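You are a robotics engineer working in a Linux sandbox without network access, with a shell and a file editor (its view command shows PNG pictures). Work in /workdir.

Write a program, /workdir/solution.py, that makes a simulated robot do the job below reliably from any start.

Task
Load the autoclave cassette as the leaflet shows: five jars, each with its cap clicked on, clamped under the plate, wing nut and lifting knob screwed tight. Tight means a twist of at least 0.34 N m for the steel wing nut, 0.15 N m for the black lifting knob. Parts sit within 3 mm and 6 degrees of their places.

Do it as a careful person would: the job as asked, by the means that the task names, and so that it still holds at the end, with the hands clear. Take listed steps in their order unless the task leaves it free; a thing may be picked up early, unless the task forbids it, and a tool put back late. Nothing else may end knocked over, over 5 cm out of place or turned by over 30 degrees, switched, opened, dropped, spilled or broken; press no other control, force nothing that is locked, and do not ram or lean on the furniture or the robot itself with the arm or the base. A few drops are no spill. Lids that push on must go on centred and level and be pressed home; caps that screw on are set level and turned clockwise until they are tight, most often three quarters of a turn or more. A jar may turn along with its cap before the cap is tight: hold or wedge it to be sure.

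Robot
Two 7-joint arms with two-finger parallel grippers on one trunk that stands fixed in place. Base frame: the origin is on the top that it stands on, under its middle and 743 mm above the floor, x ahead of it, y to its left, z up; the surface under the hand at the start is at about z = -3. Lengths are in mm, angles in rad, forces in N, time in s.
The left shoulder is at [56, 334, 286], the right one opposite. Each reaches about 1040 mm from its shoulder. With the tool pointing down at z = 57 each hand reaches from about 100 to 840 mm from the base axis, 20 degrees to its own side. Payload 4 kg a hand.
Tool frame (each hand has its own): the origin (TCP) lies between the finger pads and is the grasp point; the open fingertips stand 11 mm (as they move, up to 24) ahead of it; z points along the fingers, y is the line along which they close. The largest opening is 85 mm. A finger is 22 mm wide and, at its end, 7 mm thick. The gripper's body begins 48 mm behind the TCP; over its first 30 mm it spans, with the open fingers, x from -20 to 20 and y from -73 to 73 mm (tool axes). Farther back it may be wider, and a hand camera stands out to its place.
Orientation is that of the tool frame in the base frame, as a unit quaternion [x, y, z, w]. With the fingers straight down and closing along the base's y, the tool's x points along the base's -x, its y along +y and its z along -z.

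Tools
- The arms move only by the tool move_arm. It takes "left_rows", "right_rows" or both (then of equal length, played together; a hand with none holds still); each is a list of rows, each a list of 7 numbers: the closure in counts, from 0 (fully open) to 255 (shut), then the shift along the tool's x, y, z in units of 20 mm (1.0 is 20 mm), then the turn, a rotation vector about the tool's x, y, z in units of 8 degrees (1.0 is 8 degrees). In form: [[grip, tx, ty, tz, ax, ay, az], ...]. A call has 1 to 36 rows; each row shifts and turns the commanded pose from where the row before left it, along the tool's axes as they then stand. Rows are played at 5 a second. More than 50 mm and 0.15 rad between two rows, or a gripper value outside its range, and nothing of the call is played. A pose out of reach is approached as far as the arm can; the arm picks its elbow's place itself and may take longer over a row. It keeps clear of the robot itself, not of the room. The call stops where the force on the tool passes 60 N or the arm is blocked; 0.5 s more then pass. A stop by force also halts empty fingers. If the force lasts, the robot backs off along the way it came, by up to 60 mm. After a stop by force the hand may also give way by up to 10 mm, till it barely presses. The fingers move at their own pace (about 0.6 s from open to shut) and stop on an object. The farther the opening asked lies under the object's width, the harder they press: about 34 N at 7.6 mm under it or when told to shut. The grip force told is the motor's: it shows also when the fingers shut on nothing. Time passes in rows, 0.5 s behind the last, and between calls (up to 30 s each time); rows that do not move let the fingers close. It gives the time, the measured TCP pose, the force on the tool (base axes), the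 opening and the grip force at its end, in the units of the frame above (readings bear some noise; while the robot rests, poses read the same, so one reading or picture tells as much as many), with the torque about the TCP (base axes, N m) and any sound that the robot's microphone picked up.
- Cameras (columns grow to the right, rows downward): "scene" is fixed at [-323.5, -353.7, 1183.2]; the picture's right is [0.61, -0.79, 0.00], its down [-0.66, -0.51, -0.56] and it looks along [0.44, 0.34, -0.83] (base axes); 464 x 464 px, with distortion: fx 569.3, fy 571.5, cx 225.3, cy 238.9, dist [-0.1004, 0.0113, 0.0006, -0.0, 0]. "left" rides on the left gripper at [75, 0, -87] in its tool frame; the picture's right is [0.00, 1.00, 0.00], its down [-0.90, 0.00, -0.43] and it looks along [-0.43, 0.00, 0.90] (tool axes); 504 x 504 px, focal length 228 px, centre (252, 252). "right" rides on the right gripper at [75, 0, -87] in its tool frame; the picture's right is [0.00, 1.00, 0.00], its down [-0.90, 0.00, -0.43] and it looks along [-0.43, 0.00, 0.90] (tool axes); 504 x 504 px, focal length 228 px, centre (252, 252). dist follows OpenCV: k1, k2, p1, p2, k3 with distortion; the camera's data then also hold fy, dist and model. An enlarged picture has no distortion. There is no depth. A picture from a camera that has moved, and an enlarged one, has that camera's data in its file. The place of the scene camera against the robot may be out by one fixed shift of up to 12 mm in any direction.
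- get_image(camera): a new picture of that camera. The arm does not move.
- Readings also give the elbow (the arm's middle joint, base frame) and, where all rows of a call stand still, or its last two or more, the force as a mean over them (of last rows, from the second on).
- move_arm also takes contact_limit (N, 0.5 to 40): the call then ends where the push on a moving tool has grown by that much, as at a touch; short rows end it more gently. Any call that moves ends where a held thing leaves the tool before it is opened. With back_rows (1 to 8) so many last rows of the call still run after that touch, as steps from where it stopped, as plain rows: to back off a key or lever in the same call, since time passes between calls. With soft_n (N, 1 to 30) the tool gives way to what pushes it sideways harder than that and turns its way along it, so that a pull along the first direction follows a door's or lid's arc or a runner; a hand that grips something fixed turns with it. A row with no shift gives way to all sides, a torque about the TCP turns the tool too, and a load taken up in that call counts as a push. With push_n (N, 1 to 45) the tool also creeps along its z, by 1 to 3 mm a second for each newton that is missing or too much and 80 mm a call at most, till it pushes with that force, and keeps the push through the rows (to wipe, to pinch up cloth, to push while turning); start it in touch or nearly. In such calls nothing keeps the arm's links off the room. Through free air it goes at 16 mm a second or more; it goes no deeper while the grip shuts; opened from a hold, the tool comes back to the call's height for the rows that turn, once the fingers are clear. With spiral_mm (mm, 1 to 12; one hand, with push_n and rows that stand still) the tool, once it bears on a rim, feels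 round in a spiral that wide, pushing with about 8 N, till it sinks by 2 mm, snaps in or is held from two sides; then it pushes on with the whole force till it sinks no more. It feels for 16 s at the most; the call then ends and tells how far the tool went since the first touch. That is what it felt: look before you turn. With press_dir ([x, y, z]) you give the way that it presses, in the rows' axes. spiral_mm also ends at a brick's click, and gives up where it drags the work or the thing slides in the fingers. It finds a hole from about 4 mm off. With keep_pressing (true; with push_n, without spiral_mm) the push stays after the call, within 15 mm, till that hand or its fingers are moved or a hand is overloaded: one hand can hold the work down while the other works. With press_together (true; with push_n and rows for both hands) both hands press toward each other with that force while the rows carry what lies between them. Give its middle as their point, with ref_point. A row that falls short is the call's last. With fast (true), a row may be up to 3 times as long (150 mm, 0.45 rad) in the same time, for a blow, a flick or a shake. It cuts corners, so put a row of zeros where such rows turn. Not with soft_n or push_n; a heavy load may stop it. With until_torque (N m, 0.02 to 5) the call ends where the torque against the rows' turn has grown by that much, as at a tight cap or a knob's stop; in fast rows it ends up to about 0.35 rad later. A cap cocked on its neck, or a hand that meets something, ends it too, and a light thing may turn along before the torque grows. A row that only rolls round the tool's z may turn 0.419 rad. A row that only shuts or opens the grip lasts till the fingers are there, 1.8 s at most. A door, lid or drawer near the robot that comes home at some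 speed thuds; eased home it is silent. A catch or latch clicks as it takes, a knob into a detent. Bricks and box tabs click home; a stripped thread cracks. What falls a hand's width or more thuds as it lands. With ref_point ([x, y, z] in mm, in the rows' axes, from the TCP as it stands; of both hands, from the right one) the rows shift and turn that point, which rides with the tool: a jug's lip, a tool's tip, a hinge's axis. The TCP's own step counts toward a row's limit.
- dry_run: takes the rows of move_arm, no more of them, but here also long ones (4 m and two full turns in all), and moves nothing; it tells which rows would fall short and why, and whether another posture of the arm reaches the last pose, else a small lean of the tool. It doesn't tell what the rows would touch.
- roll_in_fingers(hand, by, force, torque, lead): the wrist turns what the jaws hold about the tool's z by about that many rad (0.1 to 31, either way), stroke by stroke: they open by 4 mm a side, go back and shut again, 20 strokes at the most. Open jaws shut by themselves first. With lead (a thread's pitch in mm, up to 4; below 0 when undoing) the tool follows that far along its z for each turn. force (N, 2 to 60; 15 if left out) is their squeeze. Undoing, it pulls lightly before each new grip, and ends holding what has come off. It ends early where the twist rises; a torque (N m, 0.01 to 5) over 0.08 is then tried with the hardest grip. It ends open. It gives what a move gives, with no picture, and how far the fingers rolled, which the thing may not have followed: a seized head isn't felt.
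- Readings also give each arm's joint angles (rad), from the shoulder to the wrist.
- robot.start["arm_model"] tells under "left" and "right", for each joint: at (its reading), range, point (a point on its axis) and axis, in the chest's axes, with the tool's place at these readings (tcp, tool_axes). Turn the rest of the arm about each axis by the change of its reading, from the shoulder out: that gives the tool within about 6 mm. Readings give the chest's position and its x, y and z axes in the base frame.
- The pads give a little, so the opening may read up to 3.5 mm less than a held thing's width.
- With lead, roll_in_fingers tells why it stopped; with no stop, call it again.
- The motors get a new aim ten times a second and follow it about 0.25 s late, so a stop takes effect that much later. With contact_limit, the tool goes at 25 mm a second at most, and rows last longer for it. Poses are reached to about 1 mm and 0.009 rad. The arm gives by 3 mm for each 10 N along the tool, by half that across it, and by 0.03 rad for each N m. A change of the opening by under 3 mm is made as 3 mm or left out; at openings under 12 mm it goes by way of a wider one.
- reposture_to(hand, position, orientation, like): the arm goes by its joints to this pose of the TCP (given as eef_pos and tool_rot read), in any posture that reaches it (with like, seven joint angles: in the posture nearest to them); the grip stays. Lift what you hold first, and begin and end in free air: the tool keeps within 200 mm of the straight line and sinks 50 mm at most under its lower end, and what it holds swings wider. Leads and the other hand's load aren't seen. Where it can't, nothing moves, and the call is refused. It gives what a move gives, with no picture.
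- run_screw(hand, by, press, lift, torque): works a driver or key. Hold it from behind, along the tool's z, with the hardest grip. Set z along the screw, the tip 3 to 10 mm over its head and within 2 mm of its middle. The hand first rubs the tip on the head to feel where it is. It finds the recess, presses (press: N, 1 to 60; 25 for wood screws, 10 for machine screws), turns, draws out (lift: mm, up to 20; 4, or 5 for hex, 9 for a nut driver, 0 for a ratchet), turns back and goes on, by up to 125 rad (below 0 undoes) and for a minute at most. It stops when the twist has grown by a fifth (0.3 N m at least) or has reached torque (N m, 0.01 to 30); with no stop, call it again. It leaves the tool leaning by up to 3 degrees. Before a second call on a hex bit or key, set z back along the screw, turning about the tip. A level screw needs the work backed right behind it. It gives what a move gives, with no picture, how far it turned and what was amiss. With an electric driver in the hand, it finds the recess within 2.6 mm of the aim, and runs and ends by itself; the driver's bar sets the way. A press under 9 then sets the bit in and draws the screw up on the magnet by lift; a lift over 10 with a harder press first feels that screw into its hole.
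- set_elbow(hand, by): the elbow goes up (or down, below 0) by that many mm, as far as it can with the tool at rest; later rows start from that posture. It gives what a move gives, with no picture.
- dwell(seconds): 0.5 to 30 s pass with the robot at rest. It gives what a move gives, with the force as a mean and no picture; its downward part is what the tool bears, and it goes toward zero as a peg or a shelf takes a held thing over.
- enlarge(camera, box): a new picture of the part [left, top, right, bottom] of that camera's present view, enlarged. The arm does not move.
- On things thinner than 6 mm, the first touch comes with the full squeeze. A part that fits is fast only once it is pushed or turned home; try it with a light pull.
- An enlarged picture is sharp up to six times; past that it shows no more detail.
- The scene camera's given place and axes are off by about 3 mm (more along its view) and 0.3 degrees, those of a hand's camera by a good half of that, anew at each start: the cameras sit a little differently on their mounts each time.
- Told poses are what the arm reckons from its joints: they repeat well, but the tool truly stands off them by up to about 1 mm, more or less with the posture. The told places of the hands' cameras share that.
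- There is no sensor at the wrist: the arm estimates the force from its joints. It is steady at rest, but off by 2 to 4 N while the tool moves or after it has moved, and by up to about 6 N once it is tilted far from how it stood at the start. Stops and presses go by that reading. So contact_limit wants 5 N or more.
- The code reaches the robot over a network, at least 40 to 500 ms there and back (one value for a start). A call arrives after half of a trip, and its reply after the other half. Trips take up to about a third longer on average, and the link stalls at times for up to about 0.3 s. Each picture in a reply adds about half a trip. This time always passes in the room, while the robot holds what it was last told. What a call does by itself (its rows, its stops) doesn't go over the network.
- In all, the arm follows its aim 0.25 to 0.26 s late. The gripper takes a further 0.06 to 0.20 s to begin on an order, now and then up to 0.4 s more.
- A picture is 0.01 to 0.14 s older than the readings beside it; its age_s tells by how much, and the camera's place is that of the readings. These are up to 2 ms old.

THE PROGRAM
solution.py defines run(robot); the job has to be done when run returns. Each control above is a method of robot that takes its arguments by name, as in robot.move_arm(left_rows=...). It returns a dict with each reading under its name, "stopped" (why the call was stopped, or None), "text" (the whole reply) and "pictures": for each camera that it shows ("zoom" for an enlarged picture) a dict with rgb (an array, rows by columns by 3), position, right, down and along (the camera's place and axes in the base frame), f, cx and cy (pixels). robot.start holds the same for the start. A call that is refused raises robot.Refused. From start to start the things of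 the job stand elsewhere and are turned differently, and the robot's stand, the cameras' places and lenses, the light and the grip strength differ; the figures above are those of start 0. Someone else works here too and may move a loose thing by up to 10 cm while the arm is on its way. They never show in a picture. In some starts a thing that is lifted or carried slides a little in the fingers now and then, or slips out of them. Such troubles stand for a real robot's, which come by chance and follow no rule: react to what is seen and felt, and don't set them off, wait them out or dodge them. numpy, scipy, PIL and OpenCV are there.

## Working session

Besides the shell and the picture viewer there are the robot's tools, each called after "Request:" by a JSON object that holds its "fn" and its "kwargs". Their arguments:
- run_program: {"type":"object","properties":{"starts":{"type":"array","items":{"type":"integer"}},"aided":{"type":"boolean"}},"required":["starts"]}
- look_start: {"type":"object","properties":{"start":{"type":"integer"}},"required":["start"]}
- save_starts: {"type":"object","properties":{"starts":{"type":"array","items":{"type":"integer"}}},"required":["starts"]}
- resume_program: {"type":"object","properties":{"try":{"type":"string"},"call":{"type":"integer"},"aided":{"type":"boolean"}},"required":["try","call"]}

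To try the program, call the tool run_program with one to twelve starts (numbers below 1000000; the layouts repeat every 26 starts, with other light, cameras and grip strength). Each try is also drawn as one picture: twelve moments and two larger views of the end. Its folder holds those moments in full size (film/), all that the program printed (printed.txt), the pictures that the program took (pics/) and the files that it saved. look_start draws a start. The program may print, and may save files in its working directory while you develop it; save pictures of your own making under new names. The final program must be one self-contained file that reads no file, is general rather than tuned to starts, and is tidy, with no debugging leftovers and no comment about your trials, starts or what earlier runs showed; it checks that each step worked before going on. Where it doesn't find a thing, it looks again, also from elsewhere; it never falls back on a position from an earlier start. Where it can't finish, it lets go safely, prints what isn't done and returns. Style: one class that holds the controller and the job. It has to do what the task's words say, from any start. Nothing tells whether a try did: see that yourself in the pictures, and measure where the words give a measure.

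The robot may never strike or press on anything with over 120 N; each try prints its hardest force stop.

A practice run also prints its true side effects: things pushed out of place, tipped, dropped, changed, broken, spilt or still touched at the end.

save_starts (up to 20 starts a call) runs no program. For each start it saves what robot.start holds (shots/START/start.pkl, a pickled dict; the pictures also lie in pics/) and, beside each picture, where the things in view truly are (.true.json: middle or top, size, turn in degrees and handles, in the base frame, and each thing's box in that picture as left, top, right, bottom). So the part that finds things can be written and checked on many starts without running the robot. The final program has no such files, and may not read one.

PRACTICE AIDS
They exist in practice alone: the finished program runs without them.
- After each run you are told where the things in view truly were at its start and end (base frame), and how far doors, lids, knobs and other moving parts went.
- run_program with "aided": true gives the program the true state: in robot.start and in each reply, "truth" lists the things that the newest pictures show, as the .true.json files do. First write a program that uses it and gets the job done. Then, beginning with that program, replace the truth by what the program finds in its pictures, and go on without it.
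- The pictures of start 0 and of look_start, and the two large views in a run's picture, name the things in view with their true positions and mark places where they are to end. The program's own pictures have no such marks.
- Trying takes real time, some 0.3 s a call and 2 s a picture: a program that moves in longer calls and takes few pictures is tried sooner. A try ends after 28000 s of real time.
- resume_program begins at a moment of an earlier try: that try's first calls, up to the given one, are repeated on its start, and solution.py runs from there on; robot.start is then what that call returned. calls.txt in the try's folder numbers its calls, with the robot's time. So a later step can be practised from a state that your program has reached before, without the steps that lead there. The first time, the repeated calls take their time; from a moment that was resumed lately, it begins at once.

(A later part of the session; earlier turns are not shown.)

```bash
cd /workdir && sed -n 800,1200p loader.py
```

```text
    def posture_cost(self, hand, places, axes, roll_wanted=0.0):
        distance, _, roll = self.arm_terms(hand, places, axes)
        return (0.8 * (roll - roll_wanted) ** 2 + 8 * np.maximum(0, np.abs(roll) - 2)
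                + 1.2 * np.abs(roll - self.present_roll(hand)) * (roll_wanted == 0)
                + 0.04 * np.maximum(0, distance - 620) + 0.1 * np.maximum(0, 275 - distance)
                + 25 * np.maximum(0, 0.55 - self.wrist_bend(hand, places, axes)))

    def grasps(self, thing, hands=HANDS):
        """The clear grasps of a thing that lie in reach, best first.

        A direct grasp lets the hand fit the thing at once; a righting one lets it stand the thing up.
        """
        part, found = PARTS[thing.kind], []
        gap = 0.0 if thing.kind == "nut" and thing.R[2, 2] < 0.75 else 1.8  # under the fingertips
        for axes, point, width, ajar, penalty in self.grips(thing):
            x, z = axes[..., 0], axes[..., 2]
            # A leaning pad holds a flat thing with its lower corner.
            corner = np.clip(-20 * x[:, 2], -6, 6) * (part.height < 25)
            places = point - corner[:, None] * x - (fingertip(width) - part.depth[0]) * z
            tips = np.vstack([hand_spheres(w)[:24] for w in (width - 2, (width + ajar) / 2, ajar)])
            world = places[:, None] + np.einsum("nij,sj->nsi", axes, tips[:, :3])
            lack = np.maximum(0, (self.ground(world) + gap + tips[:, 3] - world[..., 2]).max(-1)) / -z[:, 2]
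            places, depth = places - lack[:, None] * z, part.depth[0] - lack
            back = 62 + max(0, part.height - part.band) * 0.9
            room = np.min([self.clearance(places - b * z, axes, ajar, without=thing) for b in (0, back / 2, back)], 0)
            lean = np.arccos(np.clip(-z @ thing.R[:, 2], -1, 1)) / DEG
            tilt = np.arccos(np.clip(-z[:, 2], -1, 1)) / DEG
            direct = (lean < part.lean) & (penalty == 0) & ((part.lean > 5) | (tilt < 3)) & (depth >= 0)
            lean -= TOPPLE * ((thing.kind == "nut") & (x @ thing.R[:, 2] > 0.7))
            righting = (lean < 62) & (penalty < 70)
            cost = (np.where(direct, 0.5 * lean, np.where(righting, 25 + np.maximum(0, lean - 45), 70)) + penalty
                    + 0.12 * tilt + 1.5 * lack + 0.04 * np.maximum(0, 25 - room) ** 2)
            for p, R in self.failed_grasps:
                cost += 40 * ((np.linalg.norm(places - p, axis=-1) < 30) & ((axes * R).sum((1, 2)) > 2.6))
            for hand in hands:
                reach = self.in_reach(hand, places, axes) & self.in_reach(hand, places - back * z, axes)
                total = cost + 5 * self.parked[hand] + 30 * self.misses_at(thing, [hand])
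                total += self.posture_cost(hand, places, axes)
                for i in np.flatnonzero(reach & (room > 3) & (depth >= part.depth[1])):
                    found.append(Record(hand=hand, pose=(places[i], axes[i]), hover=(places[i] - back * z[i], axes[i]),
                                        point=point, width=width, ajar=ajar, cost=total[i], direct=direct[i]))
        return sorted(found, key=lambda grasp: grasp.cost)

    def placings(self, hand, points, tilt=0.0, roll_wanted=0.0):
        """The clear tool poses that set the held part on one of the points with its axis at a tilt, best first."""
        held, part = self.held[hand], PARTS[self.held[hand].kind]
        hinge = np.cross(UP, held.R[:, 2]) + 1e-6 * SIDEWAYS
        up = DOWNWARD @ turn(hinge / np.linalg.norm(hinge), tilt) @ held.R[:, 2]
        axes = turn(UP, np.arange(0, 360, 6 if len(points) == 1 else 15) * DEG) @ swing(up, UP) @ DOWNWARD
        lift = max(r * np.sin(tilt) + (part.height / 2 - h) * np.cos(tilt) for r, h in part.hull)
        places = (np.array(points)[:, None] + lift * UP - axes @ middle_of(held)).reshape(-1, 3)
        axes = np.tile(axes, (len(points), 1, 1))
        reach = self.in_reach(hand, places, axes) & self.in_reach(hand, places + 60 * UP, axes)
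        places, axes = places[reach], axes[reach]
        room = np.min([self.clearance(places - b * axes[..., 2], axes, held.width + RELEASE) for b in (0, 30, 60)], 0)
        cost = (self.posture_cost(hand, places, axes, roll_wanted) + 0.08 * np.maximum(0, 25 - room) ** 2
                + 0.01 * np.linalg.norm(places - self.aim[hand][0], axis=-1))
        on_rod = np.linalg.norm((points[0] - self.cassette.p)[:2]) < 10
        return [(places[i], axes[i]) for i in np.argsort(cost) if on_rod or room[i] > 2]

    def free_spots(self, hand, radius):
        """Level, empty places near the cassette where the hand can take a thing from straight above."""
        grid = np.mgrid[-150:121:30, -360:361:30, 0:1].reshape(3, -1).T
        spots = self.cassette.p + grid @ self.leaflet.R.T
        posts = self.posts(None)
        room = (np.linalg.norm(spots[:, None, :2] - posts[:, :2], axis=-1) - posts[:, 2]).min(-1)
        away = np.linalg.norm((spots - self.shoulder[hand])[:, :2], axis=-1)
        spots[:, 2] = self.ground(spots, radius + 18)
        good = ((spots[:, 2] == self.ground(spots, -radius - 18)) & (room > max(radius + 10, 50))
                & (away > 320) & (away < 580) & (self.room_distance(spots + 60 * UP) > 70))
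        return spots[good][np.argsort(-np.minimum(room[good], 90), kind="stable")][:30]

    # ------------------------------------------------------------------ pictures

    def picture(self, hand, point=None, radius=None, box=None):
        """A hand camera's picture, whole or enlarged to a box or to the surroundings of a point."""
        mount, (p, R) = self.mount[hand], self.pose(hand)
        if point is not None:
            local = (point - p) @ R
            half = np.clip(mount.f * radius / max((local - mount.p) @ mount.R[:, 2], 1), 42, mount.size / 2)
            middle = np.clip(project(mount, local), half, mount.size - half)
            box = [*(middle - half), *(middle + half)]
        if box is None:
            shot = self.call("get_image", camera=hand)["pictures"][hand]
        else:
            shot = self.call("enlarge", camera=hand, box=[float(edge) for edge in box])["pictures"]["zoom"]
        camera = corrected(camera_of(shot), self.correction[hand])
        camera.hand, camera.tool, camera.width = hand, self.pose(hand), self.state[hand + "_gripper_width"]
        camera.free, camera.whole = hand_mask(camera), box is None
        return camera

    def settle(self, guess, pictures):
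        """Fits a part near a guess and scores the match.  One that nearly stands level is set exactly so."""
        thing, _ = refine(guess, pictures, [6, 6, 3, 0.2, 0.2, 0.2], 2 + PARTS[guess.kind].width / 25)
        part, axis, middle = PARTS[thing.kind], thing.R[:, 2], middle_of(thing)
        under = middle[2] - part.height / 2 - self.ground(middle[None], 3)[0]
        if not -np.cos(10 * DEG) < axis[2] < np.cos(5 * DEG) and abs(under) < 2.5 + (axis[2] < 0):
            level = posed(thing.kind, middle - under * UP, swing(axis, np.sign(axis[2]) * UP) @ thing.R)
            level, _ = refine(level, pictures, [2, 2, 0.2, 1e-4, 1e-4, 0.1], 1.5)
            # The side of an upturned jar hardly shows, so that jar keeps the score of the free fit.
            thing = changed(thing, p=level.p, R=level.R) if thing.kind == "jar" and axis[2] < 0 else level
        hull = thing.p + np.vstack([ring_of(r, h, 16) for r, h in part.hull]) @ thing.R.T
        afloat = abs((hull[:, 2] - self.ground(hull, 0)).min()) * (self.seat_under(thing) is None)
        unusual = axis[2] < (0.7 if thing.kind in ("ring", "nut") else -0.7)
        askew = abs(axis[2]) * np.hypot(*axis[:2]) * (thing.kind != "nut" or axis[2] > 0)
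        thing.score = (thing.edges + 0.5 * thing.colour - 0.03 * np.clip(afloat - 2, 0, 8)
                       - unusual * (0.2 if thing.kind == "ring" else 0.08) - 0.25 * askew)
        return thing

    def identify(self, point, kinds, pictures, reach=18.0, expected=()):
        """The part that best matches what the pictures show on the ground near a point, or None."""
        views = details(pictures, point + 20 * UP, reach + max(PARTS[kind].radius + 35 for kind in kinds))
        found = [self.settle(guess, views) for guess in expected if views]
        for kind in kinds if views else ():
            guesses = scan(attitudes(kind, point), views, reach, np.clip(PARTS[kind].width / 14, 1.5, 3.5))
            least = max(0.15, 0.7 * guesses[0].score)
            found += [self.settle(guess, views) for guess in guesses[:3] if guess.score > least]
        best = max(found, key=lambda thing: thing.score, default=None)
        if best and best.kind in ("jar", "cap", "ring") and best.score > 0.45:
            # It may lean on a board's edge, and it looks much the same the other way up.
            tips = [np.eye(3), *turn(ring_of(1, 0, 5), (7 if best.kind == "jar" else 14) * DEG)]
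            for flip in (np.eye(3), DOWNWARD)[:1 + (best.kind != "ring")]:
                guesses = [posed(best.kind, middle_of(best), best.R @ tip @ flip) for tip in tips]
                found += [self.settle(guess, views) for guess in scan(guesses, views, 6, 1.2)[:3]]
            best = max(found, key=lambda thing: thing.score)
        return best if best and best.score > PARTS[best.kind].match else None

    def missing(self, margin=-1.0):
        """The kinds of which the map holds too few, counting only parts that match by a margin."""
        known = [thing.kind for thing in self.things if thing.score > PARTS[thing.kind].match + margin]
        return [kind for kind in PARTS if known.count(kind) < len(self.free_seats(kind))]

    def misses_at(self, thing, hands=HANDS):
        """How often a close look has failed to show a part where the map has this one."""
        return sum(hand in hands and np.linalg.norm(thing.p - place) < 20 for hand, place in self.misses)

    def remember(self, thing):
        """Adds a part to the map.  Of those that overlap, or that are too many, the better matches stay."""
        if thing is None or any(np.linalg.norm(middle_of(thing) - self.seat(kind, index) - UP * part.height / 2) < 11
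                                for kind, part in PARTS.items() if kind == thing.kind for index in self.filled[kind]):
            return
        thing.score -= 0.1 * self.misses_at(thing)
        kept = []
        for new in sorted(self.things + [thing], key=lambda t: -t.score):
            apart = all(np.linalg.norm((middle_of(new) - middle_of(old))[:2])
                        > 0.4 * (PARTS[new.kind].width + PARTS[old.kind].width) for old in kept)
            if apart and sum(old.kind == new.kind for old in kept) < len(self.free_seats(new.kind)):
                kept.append(new)
        self.things = kept

    def recognise(self, pictures, near, radius):
        """Adds to the map the parts that the pictures show on the table near a point, till none is missing."""
        grid = np.mgrid[-100:760:4, -700:700:4, 0:1].T[0] + (self.table + 12) * UP
        x, y, _ = np.moveaxis((grid - self.leaflet.p) @ self.leaflet.R, -1, 0)
        on_table = (self.room_distance(grid) > 10) & (x < np.where(y > -225, -10, 160))
        on_table &= np.linalg.norm((grid - near)[..., :2], axis=-1) < radius
        busy = cv2.GaussianBlur(clutter(pictures, grid), (0, 0), 2)
        promise = (busy - median_filter(busy, 19)) * on_table
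        for _ in range(60):
            taken = [(middle_of(thing), PARTS[thing.kind].width / 2 + 22) for thing in self.things
                     if thing.score > PARTS[thing.kind].match + SURE]
            taken += [(self.cassette.p, 98), (0 * UP, 65)] + [(place, 50) for place in self.shoulder.values()]
            for place, size in taken:
                promise[np.linalg.norm((grid - place)[..., :2], axis=-1) < size] = 0
            if promise.max() < 0.03 or not self.missing(SURE):
                break
            point = grid.reshape(-1, 3)[promise.argmax()]
            promise[np.linalg.norm(grid - point, axis=-1) < 26] = 0
            self.remember(self.identify(self.grounded(point), self.missing(SURE), pictures))

    def find_fixture(self, guess, pictures, reach, turns):
        """Finds something large that stands level on the table, near a guess and turned from it by some degrees."""
        views = details(pictures, guess.p, 500)
        guesses = scan([changed(guess, R=R @ guess.R) for R in turn(UP, np.array(turns) * DEG)], views, reach, 3.5)
        return max((refine(guess, views, [6, 6, 2, 1e-4, 1e-4, 0.05], 5)[0] for guess in guesses[:3] if views),
                   key=lambda thing: thing.edges, default=changed(guess, edges=0.0))

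    def as_loaded(self):
        """The cassette with the circles that can be seen from above on what has been put in."""
        if self.filled["plate"]:
            circles = [(86.2, 88.5), (3.2, ROD_TOP), (16.4, 104.7)] + [(14, 117) for _ in self.filled["ring"]]
        else:
            circles = [(92, FLOOR)]
            for index, place in enumerate(POCKETS):
                circles += [(*circle, *place) for circle in (
                    [(24.3, 85.2), (25.3, 84)] if index in self.filled["cap"] else
                    [(19.75, 74.8), (19.8, 82)] if index in self.filled["jar"] else [(10.85, FLOOR), (28, 23.8)])]
        return changed(self.cassette, kind="cassette", shape=Record(profile=[], circles=circles, lines=[], warm=-1))

    def find_cassette(self, hand):
        """Looks for the cassette from high above."""
        away = self.outward(hand, self.cassette.p)[1]
        for offset in ((0, 0), (-140, 0), (60, 120), (60, -120)):
            place = self.cassette.p + away[:, :2] @ offset + SURVEY_HEIGHT * UP
            if self.travel(hand, self.outward(hand, place)):
                found = self.find_fixture(self.as_loaded(), [self.picture(hand)], 190, range(-35, 36, 5))
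                if found.edges > 0.3:
                    self.cassette = Record(p=np.r_[found.p[:2], self.table], R=found.R)
                    return
        raise RuntimeError("the cassette is not in sight")

    def calibrate(self, hand):
        """Finds a hand camera's true place from the dots in the pockets, and the table's height by touch."""
        for _ in range(3):
            dots, views = changed(self.cassette, kind="dots"), []
            for height, roll in ((300, -80), (190, -80), (300, 80), (190, 80)):
                if self.travel(hand, self.outward(hand, dots.p + height * UP, roll * DEG)):
                    views.append(analyse(self.picture(hand, dots.p + FLOOR * UP, 105)))
            singly = [refine(scan([dots], [view], 14, 2)[0], [view], [4, 4, 9, 1e-4, 1e-4, 0.05])[0] for view in views]
            if len(views) > 2:
                dots, correction = refine(changed(singly[0], p=np.mean([one.p for one in singly], 0)), views,
                                          [9, 9, 9, 0.002, 0.002, 0.1], 6, camera_spread=[2.5] * 3 + [0.005] * 3)
                top = dots.p + (ROD_TOP + fingertip(0)) * UP
                self.opening[hand] = 0
                if (dots.edges > 0.55 and not self.play(hand, [(top + 10 * UP, self.aim[hand][1])], 8, rest=5)
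                        and self.lower(hand, top - 10 * UP, force=6.0, step=1.5)):
                    self.table = self.pose(hand)[0][2] - fingertip(0) - ROD_TOP
                    correction[:3] += (self.table - dots.p[2]) * UP @ views[0].R
                    self.correction[hand] = correction
                    self.cassette = Record(p=np.r_[dots.p[:2], self.table], R=swing(dots.R[:, 2], UP) @ dots.R)
                    self.rise(hand, 230)
                    return
            self.rise(hand, 230)
            self.opening[hand] = 85.0
            self.find_cassette(hand)
        raise RuntimeError(f"the {hand} camera could not be calibrated")

    def view(self, hand, place):
        """Brings the open hand high over a place."""
        self.opening[hand] = 85.0
        return self.travel(hand, self.outward(hand, (*place[:2], self.table + SURVEY_HEIGHT)))

    def tour(self, hand, places, boxes=QUARTERS):
        """Whole and enlarged pictures from over each of the places."""
        return [self.picture(hand, box=box) for place in places if self.view(hand, place) for box in (None, *boxes)]

    def chart(self, pictures):
        """Maps the leaflet, the boards and the parts from pictures of the whole table."""
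        whole = [picture for picture in pictures if picture.whole]
        guess = Record(kind="leaflet", p=self.cassette.p + (190, 295, 0), R=np.eye(3))
        leaflet = self.find_fixture(guess, whole, 150, range(-24, 25, 2))
        if leaflet.edges < 0.3:
            return
        guess = Record(kind="sill", p=leaflet.p - leaflet.R @ (250, 840, 0), R=leaflet.R)
        sill = self.find_fixture(guess, whole, 45, range(-7, 8))
        self.leaflet, self.sill, self.boards, self.things = leaflet, sill if sill.edges > 0.3 else guess, [], []
        for side in (1, -1):
            guess = Record(kind="board", p=self.cassette.p + 275 * side * leaflet.R[:, 1], R=leaflet.R)
            board = self.find_fixture(guess, whole, 90, range(-10, 11, 2))
            self.boards += [board] * int(board.edges > 0.3)
        # Glare may blind one camera, so what both together do not show is sought in each alone.
        for hands in (HANDS, HANDS[:1], HANDS[1:]):
            chosen = [picture for picture in pictures if picture.hand in hands]
            if "plate" in self.missing(SURE):
                plate = self.find_fixture(changed(guess, kind="plate", p=guess.p + BOARD[2] * UP),
                                          [picture for picture in chosen if picture.whole], 220, [0])
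                self.remember(self.identify(self.grounded(plate.p), ["plate"], chosen))
            if self.missing() and chosen:
                self.recognise(chosen, self.cassette.p, np.inf)

    def survey(self):
        self.find_cassette("right")
        pictures = []
        for hand, boxes in (("right", QUARTERS), ("left", QUARTERS[2:])):
            self.calibrate(hand)
            pictures += self.tour(hand, SURVEY[hand], boxes)
        self.chart(pictures)
        while self.leaflet is None or self.missing() and not self.searches:
            self.search()

    def search(self):
        """Maps the table anew from other places, with each hand also looking at the other's side."""
        self.searches += 1
        if self.searches > 6:
            raise RuntimeError("not in sight: " + ", ".join(self.missing()))
        shift = ring_of(45, 0, 7)[3 * self.searches % 7, :2]
        pictures = self.tour("right", [(400, 110), *SURVEY["right"], (570, -20)] + shift)
        pictures += self.tour("left", [(330, -170), *SURVEY["left"]] + shift)
        self.chart(pictures)
        self.search_cassette(pictures)

    def search_cassette(self, pictures):
        """Looks for a missing part of the kind that is due on the cassette itself, seated or not."""
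        kind = self.due()
        points = [self.seat(kind, index) for index in self.free_seats(kind)]
        points += [self.grounded(self.cassette.p + self.cassette.R @ offset)
                   for offset in (*ring_of(65, 0, 10), *ring_of(30, 0, 5))]
        for point in points:
            if kind in self.missing(SURE):
                self.remember(self.identify(point, [kind], pictures, 24))

    def look_around(self, point):
        """Maps anew the surroundings of a point where a part went missing."""
        hand, pictures = self.nearer_hand(point), []
        away = self.outward(hand, point)[1]
        distance = np.clip(np.linalg.norm((point - self.shoulder[hand])[:2]) - 30, 180, 540)
        for aside in (-60, 60):
            if self.view(hand, self.shoulder[hand] + away[:, :2] @ (distance, aside)):
                pictures += [self.picture(hand), self.picture(hand, self.grounded(point), 190)]
        self.things = [thing for thing in self.things
                       if np.linalg.norm((thing.p - point)[:2]) > 120 or thing.kind == "plate"]
        self.recognise(pictures, point, 260)
        if np.linalg.norm((point - self.cassette.p)[:2]) < 200:
            self.search_cassette(pictures)

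    def follow_boards(self, hand):
        """Updates the boards from a picture, as they slide easily."""
        views = [analyse(self.picture(hand))]
        for board in self.boards:
            fitted, _ = refine(board, views, [5, 5, 0.1, 1e-4, 1e-4, 0.02], 6)
            if fitted.edges > 0.4:
                board.p, board.R = fitted.p, fitted.R

    def measure_held(self, hand):
        """Finds how the held part has slid and tipped between the pads."""
        held, part, (p, R) = self.held[hand], PARTS[self.held[hand].kind], self.pose(hand)
        guess = self.in_hand(hand)
        pivot = guess.p + guess.R[:, 2] * part.band
        views = [analyse(self.picture(hand, pivot, min(part.radius, 30) + 22))]
        spread = [0.8, 0.5, 2, 0.005, 0.04, 0.1 * (held.kind == "nut") + 0.005]
        fits = [refine(guess, views, spread, 2.0, R)[0]]
        slid = [changed(guess, p=guess.p - slide * UP) for slide in range(2, 17, 2)]
        fits += [refine(guess, views, spread, 2.0, R)[0] for guess in scan(slid, views, 1.3, 1.0, R)[:2]]
        tips = turn(np.mgrid[-2:3, -3:4, 0:1].reshape(3, -1).T @ R.T, 7 * DEG)
        tipped = [changed(guess, p=pivot + tip @ (guess.p - pivot) - slide * UP, R=tip @ guess.R)
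                  for tip in tips for slide in (0, 6)]
        fits += [refine(guess, views, [2, 0.5, 3, 0.06, 0.06, 0.06], 2.0, R)[0]
                 for guess in scan(tipped, views, 4, 1.0, R)[:3]]
        best = fits[np.argmax([fit.edges - doubt for fit, doubt in zip(fits, (0, 0.04, 0.04, 0.12, 0.12, 0.12))])]
        if best.edges > 0.22:
            held.p, held.R = (best.p - p) @ R, R.T @ best.R

    def measure_seat(self, hand, kind, index):
        """Where exactly a seat is now.  None if the cassette had to be looked for."""
        load, views = self.as_loaded(), [analyse(self.picture(hand, self.cassette.p + 50 * UP, 125))]
        turned = [changed(load, R=R @ load.R) for R in turn(UP, np.arange(-30, 31, 6) * DEG)]
        near, far = (refine(guess[0], views, [2, 2, 0.3, 1e-4, 1e-4, 0.03], 2.5)[0]
                     for guess in (scan([load], views, 4, 1.0), scan(turned, views, 50, 2.5)))
        found = far if far.edges > near.edges + 0.12 else near
        if found.edges < 0.22:
            self.find_cassette(hand)
            return None
        self.cassette = Record(p=np.r_[found.p[:2], self.table], R=found.R)
        seat = self.seat(kind, index)
        if kind != "jar":
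            under = Record(kind="rod", p=self.cassette.p, R=np.eye(3))
            under = changed(under, kind="jar", p=self.seat("jar", index)) if kind == "cap" else under
            under, _ = refine(under, views, [0.8, 0.8, 0.3, 1e-4, 1e-4, 1e-4], 1.5)
            if under.edges > 0.3:
                seat[:2] = under.p[:2]
        return seat

    # ------------------------------------------------------- picking and placing

    def lower(self, hand, goal, force=8.0, step=4.5):
        """Moves to a point in a straight line and stops at a touch."""
        return self.play(hand, [(goal, self.aim[hand][1])], step=step, contact_limit=force)

    def in_hand(self, hand):
        """The held part in the base frame."""
        held, (p, R) = self.held[hand], self.pose(hand)
        return changed(held, p=p + R @ held.p, R=R @ held.R)

    def height(self, hand):
        """How high the held part's foot is over the table."""
        return self.in_hand(hand).p[2] - self.table

    def sink(self, hand, height, **options):
        """Lowers the held part's foot toward a height over the table.  Returns the height where it stopped."""
        p, R = self.aim[hand]
        drop = (p + R @ self.held[hand].p)[2] - self.table - height
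        self.lower(hand, p - max(drop, 1.0) * UP, **options)
        return self.height(hand)

    def holding(self, hand):
        """Whether the part is still between the fingers."""
        held = self.held[hand]
        if held and "left the tool" in self.state["text"]:
            self.jaws(hand, self.opening[hand])
        if held and (self.state[hand + "_gripper_width"] < self.opening[hand] + 0.9
                     or self.state[hand + "_finger_force"] < 1.2):
            print(f"the {held.kind} has slipped out of the fingers")
            self.held[hand], self.lost_at = None, self.pose(hand)[0]
            self.rise(hand, 210)
        return self.held[hand] is not None

    def caught(self, hand, lift, force=8.0):
        """Pulls lightly and tells whether the held part stays where it is."""
        stop = self.lower(hand, self.aim[hand][0] + lift * UP, force, 2.5)
        return self.holding(hand) and bool(stop) and "left the tool" not in stop

    def approach(self, thing):
        """Brings a camera over a thing, on the way to a grasp that the arm can make."""
        grasps = self.grasps(thing)
        for hand in dict.fromkeys(grasp.hand for grasp in grasps):
            tried = []
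            for grasp in (grasp for grasp in grasps if grasp.hand == hand):
                p, R = grasp.hover
                if len(tried) == 10 or any(np.linalg.norm(rotvec(R.T @ other)) < 0.3 for other in tried):
                    continue
```

```bash
cd /workdir && sed -n 1200,1600p loader.py
```

```text
                    continue
                tried.append(R)
                self.opening[hand] = grasp.ajar
                for offset in ((-70, 0, -25), (0, 55, -35), (0, -55, -35), (0, 0, -45)):
                    view = (p + R @ offset, R)
                    if self.in_reach(hand, *view) and self.travel(hand, view, [grasp.hover, grasp.pose]):
                        return grasp
        return None

    def hover(self, grasp):
        self.opening[grasp.hand] = grasp.ajar
        return self.travel(grasp.hand, grasp.hover, [grasp.pose])

    def forget(self, thing):
        self.things = [other for other in self.things if other is not thing]

    def pick(self, thing):
        """Measures a part from two sides, grips it and lifts it.  Returns the hand, or None."""
        grasp, part, pictures = self.approach(thing), PARTS[thing.kind], []
        self.lost_at = middle_of(thing)
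        if grasp is None:
            return None
        hand = grasp.hand
        self.follow_boards(hand)
        for _ in range(4):
            point = middle_of(thing)
            pictures = pictures[-2:] + [self.picture(hand, point, max(part.radius, part.height / 2) + 28)]
            point[2] = min(self.grounded(point)[2], thing.p[2] + BOARD[2])
            seen = self.identify(point, [thing.kind], pictures, expected=[thing])
            if seen is None:
                self.misses.append((hand, thing.p))
                self.forget(thing)
                self.rise(hand, 210)
                return None
            thing.p, thing.R = seen.p, seen.R
            p, R = self.aim[hand]
            nearest = sorted(self.grasps(thing, [hand])[:40],
                             key=lambda g: g.cost + 12 * np.linalg.norm(rotvec(R.T @ g.pose[1])))
            grasp = next((g for g in nearest[:12] if self.hover(g)), None)
            if grasp is None:
                self.lost_at = None
                return None
            if len(pictures) > 1 and np.linalg.norm(grasp.hover[0] - p) < 12:
                break
        self.forget(thing)
        if not self.grip(grasp, thing):
            self.failed_grasps.append(grasp.pose)
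            self.rise(hand, 210)
            return None
        if self.caught(hand, 10.0, 12.0):
            self.release(hand)
        elif self.holding(hand):
            self.lost_at = None
            self.play(hand, [(grasp.hover[0] + 10 * UP, grasp.pose[1])], 20)
        return hand if self.holding(hand) else None

    def grip(self, grasp, thing):
        """Goes from the hover to the grasp and shuts the jaws.  Backs off unless they close on the part."""
        hand, (goal, R) = grasp.hand, grasp.pose
        if self.lower(hand, goal):
            if np.linalg.norm(self.aim[hand][0] - goal) > 4.5:
                self.play(hand, [grasp.hover])
                return False
            self.shift(hand, -R[:, 2] * (fingertip(grasp.width) - fingertip(grasp.ajar) + 1))
        shut = PARTS[thing.kind].shut * (grasp.width > PARTS[thing.kind].shut)
        width = self.jaws(hand, shut)
        if not (shut + 0.9 if shut else grasp.width - 4.5) < width < grasp.width + 14:
            self.jaws(hand, max(grasp.ajar, width + 4))
            self.play(hand, [grasp.hover])
            return False
        # Closing, the pads centre the part and turn its axis into their own plane.
        p, R = self.pose(hand)
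        own, point = R.T @ thing.R, (grasp.point - p) @ R * [1, 0, 1]
        square = own[:, 2] * ([1, 0, 1] if abs(own[1, 2]) < 0.75 else [0, 1, 0])
        own = swing(own[:, 2], square / np.linalg.norm(square)) @ own
        self.held[hand] = changed(thing, p=point + own @ thing.R.T @ (thing.p - grasp.point), R=own,
                                  width=max(grasp.width, width), direct=grasp.direct and width < grasp.width + 2.5)
        return True

    def release(self, hand, back=60.0):
        """Lets the held part go and draws the hand back.  Returns the part as it was left."""
        thing = self.in_hand(hand)
        self.jaws(hand, thing.width + RELEASE)
        self.held[hand] = None
        self.shift(hand, -back * self.aim[hand][1][:, 2], step=20)
        return thing

    def set_down(self, hand):
        """Puts the held part on a free spot: upright if the grip allows, else so that it can be righted next."""
        self.measure_held(hand)
        held, part = self.held[hand], PARTS[self.held[hand].kind]
        spots, lean = self.free_spots(hand, part.radius), np.arccos(np.clip(-held.R[2, 2], -1, 1))
        tilts = (0, TOPPLE, 90) if held.kind == "nut" else (0, 180, 90) if part.height < 15 else (0, 90, 180)
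        for tilt in (tilt for tilt in np.radians(tilts) if abs(tilt - lean) < 64 * DEG and len(spots)):
            poses = ((p, R) for p, R in self.placings(hand, spots, tilt)[::3] if tilt != np.pi / 2 or any(
                grasp.cost < 55 for grasp in self.grasps(changed(held, p=p + R @ held.p, R=R @ held.R), [hand])[:1]))
            for p, R in islice(poses, 12):
                if self.travel(hand, (p + 30 * UP, R), [(p, R), (p - 60 * R[:, 2], R)], rest=1):
                    self.lower(hand, p - 5 * UP, force=6.0, step=2.5)
                    return self.remember(self.release(hand)) if self.holding(hand) else None
                if not self.holding(hand):
                    return None
        raise RuntimeError(f"there is no place to put the {held.kind} down")

    def turn_over(self, hand):
        """Passes an upside-down part to the other hand, which takes it from the opposite side.

        Returns the hand that has it then.
        """
        other, part = HANDS[hand == "left"], PARTS[self.held[hand].kind]
        side = 1 if hand == "right" else -1
        giving, taking = (swing(-UP, s * SIDEWAYS) @ tool_axes(np.pi + side * np.pi / 4) for s in (side, -side))
        self.park(other)
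        self.park(hand)
        if not (self.holding(hand) and self.reposture(hand, (MEETING + self.table * UP, giving), [*FACING, 2.0])):
            return hand
        self.measure_held(hand)
        thing = self.in_hand(hand)
        point = thing.p + part.band * thing.R[:, 2]
        waiting = (point - 185 * taking[:, 2], taking)
        taking = swing(taking[:, 2], -thing.R[:, 2]) @ taking
        p = point - (fingertip(part.width) - part.depth[0]) * taking[:, 2]
        grasp = Record(hand=other, pose=(p, taking), hover=(p - 70 * taking[:, 2], taking), point=point,
                       width=part.width, ajar=part.ajar, direct=True)
        self.jaws(other, part.ajar)
        if (self.holding(hand) and self.reposture(other, waiting, [*FACING, 0.5])
                and not self.play(other, [grasp.hover], rest=2) and self.grip(grasp, thing)):
            self.release(hand, 70)
            hand, other = other, hand
        for arm in (other, hand):
            self.shift(arm, -50 * self.aim[arm][1][:, 2])
        for arm in (other, hand):
            self.reposture(arm, self.outward(arm, self.shoulder[arm] + PARKING[arm]), POSTURE[arm])
        return hand

    # ------------------------------------------------------------------- seating

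    def deliver(self, hand, index, above):
        """Brings the held part to a height over its seat, after a look at both."""
        held = self.held[hand]
        for _ in range(3):
            expected = self.seat(held.kind, index)
            for p, R in self.placings(hand, [expected], roll_wanted=np.pi / 2 * (held.kind in SCREWS))[:36:3]:
                aside = R[:, 0] * [1, 1, 0] * max(75, PARTS[held.kind].radius + 24)
                view = p - aside + UP * (ROD_TOP + 24 - SEAT[held.kind])
                if any(self.holding(hand) and self.travel(hand, (place, R), [(p + above * UP, R), (p, R)])
                       for place in (view, view + aside)):
                    break
            else:
                return False
            self.measure_held(hand)
            seat, axis = self.measure_seat(hand, held.kind, index), R @ held.R[:, 2]
            if not self.holding(hand) or -held.R[2, 2] < np.cos((PARTS[held.kind].lean + 7) * DEG):
                return False
            if seat is not None and np.linalg.norm(seat - expected) < 8 and axis[2] > np.cos(4 * DEG):
                R = swing(axis, UP) @ R
                hover = seat + above * UP - R @ held.p
                level = (np.r_[hover[:2], self.aim[hand][0][2]], R)
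                return not self.play(hand, [level, level, (hover, R)], step=35, rest=2)
        return False

    def press(self, hand, force, **options):
        """Pushes straight down with a force, from a touch, and eases off again."""
        R = self.aim[hand][1]
        self.play(hand, [self.aim[hand]], rest=5, push_n=force, press_dir=(-UP @ R).tolist(), **options)
        self.aim[hand] = (self.pose(hand)[0] - GIVE * self.state[hand + "_wrist_force"][2] * UP, R)
        self.play(hand, [(self.pose(hand)[0], R)])

    def insert_jar(self, hand, index):
        return self.deliver(hand, index, 26) and abs(self.sink(hand, FLOOR - 6, step=4) - FLOOR) < 4

    def insert_cap(self, hand, index):
        if not self.deliver(hand, index, 18):
            return False
        proud = self.sink(hand, SEAT["cap"] - 14, force=14.0, step=2) - SEAT["cap"]
        if proud < -12 and self.state[hand + "_wrist_force"][2] < 5:
            print("there is no jar under the cap")
            self.filled["jar"].remove(index)
            self.lost_at = self.seat("jar", index)
            return False
        if proud > 4.5:
            return False
        for force in (27.0, 38.0):
            # A cap that slides between the pads is left to the fingertips.
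            if self.holding(hand) and "snap" not in self.sounds and self.height(hand) > SEAT["cap"] - 3:
                self.press(hand, force)
        return True

    def insert_on_rod(self, hand, index):
        """Slips the plate, the ring or the nut over the rod and lowers it until it rests."""
        seat = SEAT[self.held[hand].kind]
        if not self.deliver(hand, index, ROD_TOP + 10 - seat):
            return False
        height = self.sink(hand, ROD_TOP - 9, force=6.0, step=2)
        if self.holding(hand) and abs(height - ROD_TOP + 1) < 4:
            self.press(hand, 8.0, spiral_mm=4.0)
        for force in (8.0, 14.0):
            if not self.holding(hand) or self.height(hand) > ROD_TOP - 4:
                return False
            if self.sink(hand, seat - 5, force=force, step=4) < seat + 3.5:
                return True
        return False

    def insert_knob(self, hand, index):
        """Sets the knob on the rod and starts its thread."""
        if not self.deliver(hand, index, 10) or abs(self.sink(hand, ROD_TOP - 6, force=6.0, step=1.5) - ROD_TOP) > 3.5:
            return False
        self.roll(hand, self.in_hand(hand).p, np.pi, 1.5)
        return self.holding(hand) and self.caught(hand, 12.0)

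    def carry(self, thing, index):
        """Takes a part to its seat and returns it as it was left there.

        Returns None if it was lost on the way, or had to be set down for a better grip.
        """
        self.thread = Record(turns=0.0, readings=[])
        hand = self.pick(thing)
        if hand and self.held[hand].R[2, 2] > np.cos(25 * DEG):
            hand = self.turn_over(hand)
        if hand is None:
            return None
        insert = {"jar": self.insert_jar, "cap": self.insert_cap, "knob": self.insert_knob}
        for _ in range(2):
            if not (self.holding(hand) and self.held[hand].direct):
                break
            if insert.get(thing.kind, self.insert_on_rod)(hand, index) and self.holding(hand):
                return self.release(hand, max(60, ROD_TOP - SEAT[thing.kind] - PARTS[thing.kind].band + 25))
            if self.holding(hand) and self.height(hand) < ROD_TOP + 8:
                if self.caught(hand, 30.0):
                    self.lost_at = self.release(hand, 90).p
                else:
                    self.rise(hand, 240)
        if self.holding(hand):
            self.set_down(hand)
        return None

    # ----------------------------------------------------------------- fastening

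    def stand_over(self, hand, place, width, headings):
        """Lowers an upright hand onto a place over the cassette, if it can get there."""
        above = np.r_[place[:2], self.table + 210]
        self.opening[hand] = width
        for R in sorted(tool_axes(headings), key=lambda R: abs(self.arm_terms(hand, place, R)[2] - 0.9)):
            clear = width or self.clearance(place[None], R[None], width)[0] > 3
            if clear and self.travel(hand, (above, R), [(place, R)]):
                return not self.play(hand, [(place, R)], step=4.5, contact_limit=8.0)
        return False

    def click_cap(self, cap):
        """Presses a cap that has not clicked yet with the shut fingertips.  Tells whether it is home."""
        if "snap" in self.sounds:
            return True
        top, hand = np.r_[cap.p[:2], self.table + TOP["cap"]], self.nearer_hand(cap.p)
        over = self.stand_over(hand, top + (fingertip(0) + 12) * UP, 0, np.arange(0, 360, 30) * DEG)
        touched = over and self.lower(hand, top + (fingertip(0) - 4) * UP, step=2)
        if touched:
            self.press(hand, 45.0)
        proud = self.pose(hand)[0][2] - fingertip(0) - top[2]
        self.rise(hand, 210)
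        return "snap" in self.sounds or bool(touched) and abs(proud) < 1.2

    def roll(self, hand, hub, angle, sink=0.0):
        """Turns the hand clockwise round an upright line.  Returns two readings of the twist against it."""
        p, R = self.aim[hand]
        n = int(abs(angle) / 0.4) + 1
        steps = [(turn(UP, -angle * i / n), sink * i / n) for i in range(1, n + 1)]
        self.play(hand, [(hub + spin @ (p - hub) - drop * UP, spin @ R) for spin, drop in steps],
                  angle=0.41 if np.hypot(*R[:2, 2]) < 1e-6 else 0.145)
        lag = rotvec(self.pose(hand)[1].T @ self.aim[hand][1])[2]
        return np.array([self.state[hand + "_ft_torque"][2], lag / 0.03])

    def steady(self, hand):
        """Leans a shut hand on the plate's rim and leaves it pressing, so that the cassette cannot turn."""
        axes = tool_axes(np.arange(0, 360, 10) * DEG, -52 * DEG)
        places = self.cassette.p + ring_of(-70, 88.5, 36) - axes @ (11, 0, fingertip(0))
        room = self.clearance(places + 60 * UP, axes, 0)
        cost = self.posture_cost(hand, places, axes) + 0.01 * self.arm_terms(hand, places, axes)[0] - 0.3 * room
        self.opening[hand] = 0
        for i in sorted(np.flatnonzero(self.in_reach(hand, places, axes)), key=lambda i: cost[i]):
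            if self.travel(hand, (places[i] + 25 * UP, axes[i]), [(places[i] - 8 * UP, axes[i])]):
                if self.lower(hand, places[i] - 10 * UP, step=3) and self.aim[hand][0][2] < places[i][2] + 5:
                    self.play(hand, [self.aim[hand]], rest=5, push_n=25.0, press_dir=(-UP @ axes[i]).tolist(),
                              keep_pressing=True)
                    self.parked[hand] = True
                    return

    def screw_down(self, hand, place, kind):
        """Turns a nut or knob in half turns, feeling the twist in steps that shrink.  Tells whether it came tight."""
        screw, thread, twists = SCREWS[kind], self.thread, [0.0] * 3
        left = self.present_roll(hand) + np.pi / 2
        while thread.turns < screw.turns + 2.5 and abs(self.jaws(hand, 0) - PARTS[kind].width) < 4:
            if screw.push:
                self.shift(hand, -GIVE * screw.push * UP)
            while left > 1e-6:
                near = thread.turns > screw.turns
                step = np.clip((screw.twist - max(twists[-2:])) * 75, 8, screw.step if near else 45) * DEG
                step = left if left < 1.3 * step else step
                thread.readings.append(self.roll(hand, place, step, PITCH * step / (2 * np.pi)))
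                thread.turns += step / (2 * np.pi)
                left -= step
                # The readings are counted from those of the first, free turns.
                twists.append(np.mean(thread.readings[-1] - np.median(thread.readings[:30], 0)))
                if any(np.mean(twists[-n:]) > screw.twist + (0.12 if near else 0.3) / n ** 0.5 for n in screw.counts):
                    if thread.turns < screw.turns - 2:
                        raise RuntimeError(f"the {kind} jams before it is down")
                    print(f"the {kind} is tight: {twists[-1]:.2f} N m after {thread.turns:.2f} turns")
                    return True
            self.jaws(hand, screw.ajar)
            self.roll(hand, place, -np.pi, self.aim[hand][0][2] - place[2])
            left = np.pi
        if thread.turns >= screw.turns + 2.5:
            raise RuntimeError(f"the {kind} turns without coming tight")
        return False

    def tighten(self, thing):
        """Screws the nut or the knob down where it sits.  Tells whether it came tight."""
        screw, hand = SCREWS[thing.kind], self.nearer_hand(thing.p)
        helper = HANDS[hand == "left"]
        place = np.r_[thing.p[:2], self.table + screw.tips + fingertip(PARTS[thing.kind].width)]
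        wings = np.arctan2(thing.R[1, 0], thing.R[0, 0]) + np.array([0, np.pi])
        if not screw.push:
            self.steady(helper)
        tight = self.stand_over(hand, place, screw.ajar, wings) and self.screw_down(hand, place, thing.kind)
        self.jaws(hand, screw.ajar)
        self.rise(hand, 280)
        if not screw.push:
            self.rise(helper, 140)
            self.park(hand)
        if self.sounds.count("pop") > self.sounds.count("snap"):
            print("a cap has popped off its jar under the plate")
        return tight

    # ------------------------------------------------------------------- the job

    def choose(self, kind):
        """The part of a kind that is seated already, or else the easiest to take."""
        if self.lost_at is not None:
            self.look_around(self.lost_at)
            self.lost_at = None
        while not any(thing.kind == kind for thing in self.things):
            self.search()
        return min((thing for thing in self.things if thing.kind == kind), key=lambda thing: (
            self.seat_under(thing) is None, min([grasp.cost for grasp in self.grasps(thing)[:1]] + [200])))

    def fit(self, kind):
        """Tries to get one more part of a kind onto its seat and to fasten it there.  Tells whether it did."""
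        fasten = {"cap": self.click_cap, "nut": self.tighten, "knob": self.tighten}
        thing = self.choose(kind)
        index = self.seat_under(thing)
        self.sounds.clear()
        if index is None:
            index = self.free_seats(kind)[0]
            thing = self.carry(thing, index)
        if thing:
            self.forget(thing)
            if kind not in fasten or fasten[kind](thing):
                self.filled[kind].add(index)
                return True
            self.lost_at = thing.p
        return False

    def let_go(self):
        """Puts down whatever is held and takes both hands away."""
        for hand in sorted(HANDS, key=self.parked.get):
            with suppress(Exception):
                self.knocks = 0
                if self.holding(hand):
                    self.set_down(hand)
            with suppress(Exception):
                if self.holding(hand):
                    self.sink(hand, -10)
                    self.release(hand)
                if not self.parked[hand]:
                    self.jaws(hand, max(self.opening[hand], 62))
                if self.pose(hand)[0][2] < self.table + 270:
                    self.rise(hand, 280)
                self.park(hand)

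    def load(self):
        try:
            self.survey()
            while self.due():
                if not any(self.fit(self.due()) for _ in range(16)):
                    raise RuntimeError(f"the {self.due()} could not be fitted")
            print("the cassette is loaded")
        except Exception as trouble:
            left = ", ".join(f"{len(self.free_seats(kind))} x {kind}" for kind in PARTS if self.free_seats(kind))
            print(f"stopped: {trouble}; not fitted: {left}")
        self.let_go()


def run(robot):
    CassetteLoader(robot).load()
```

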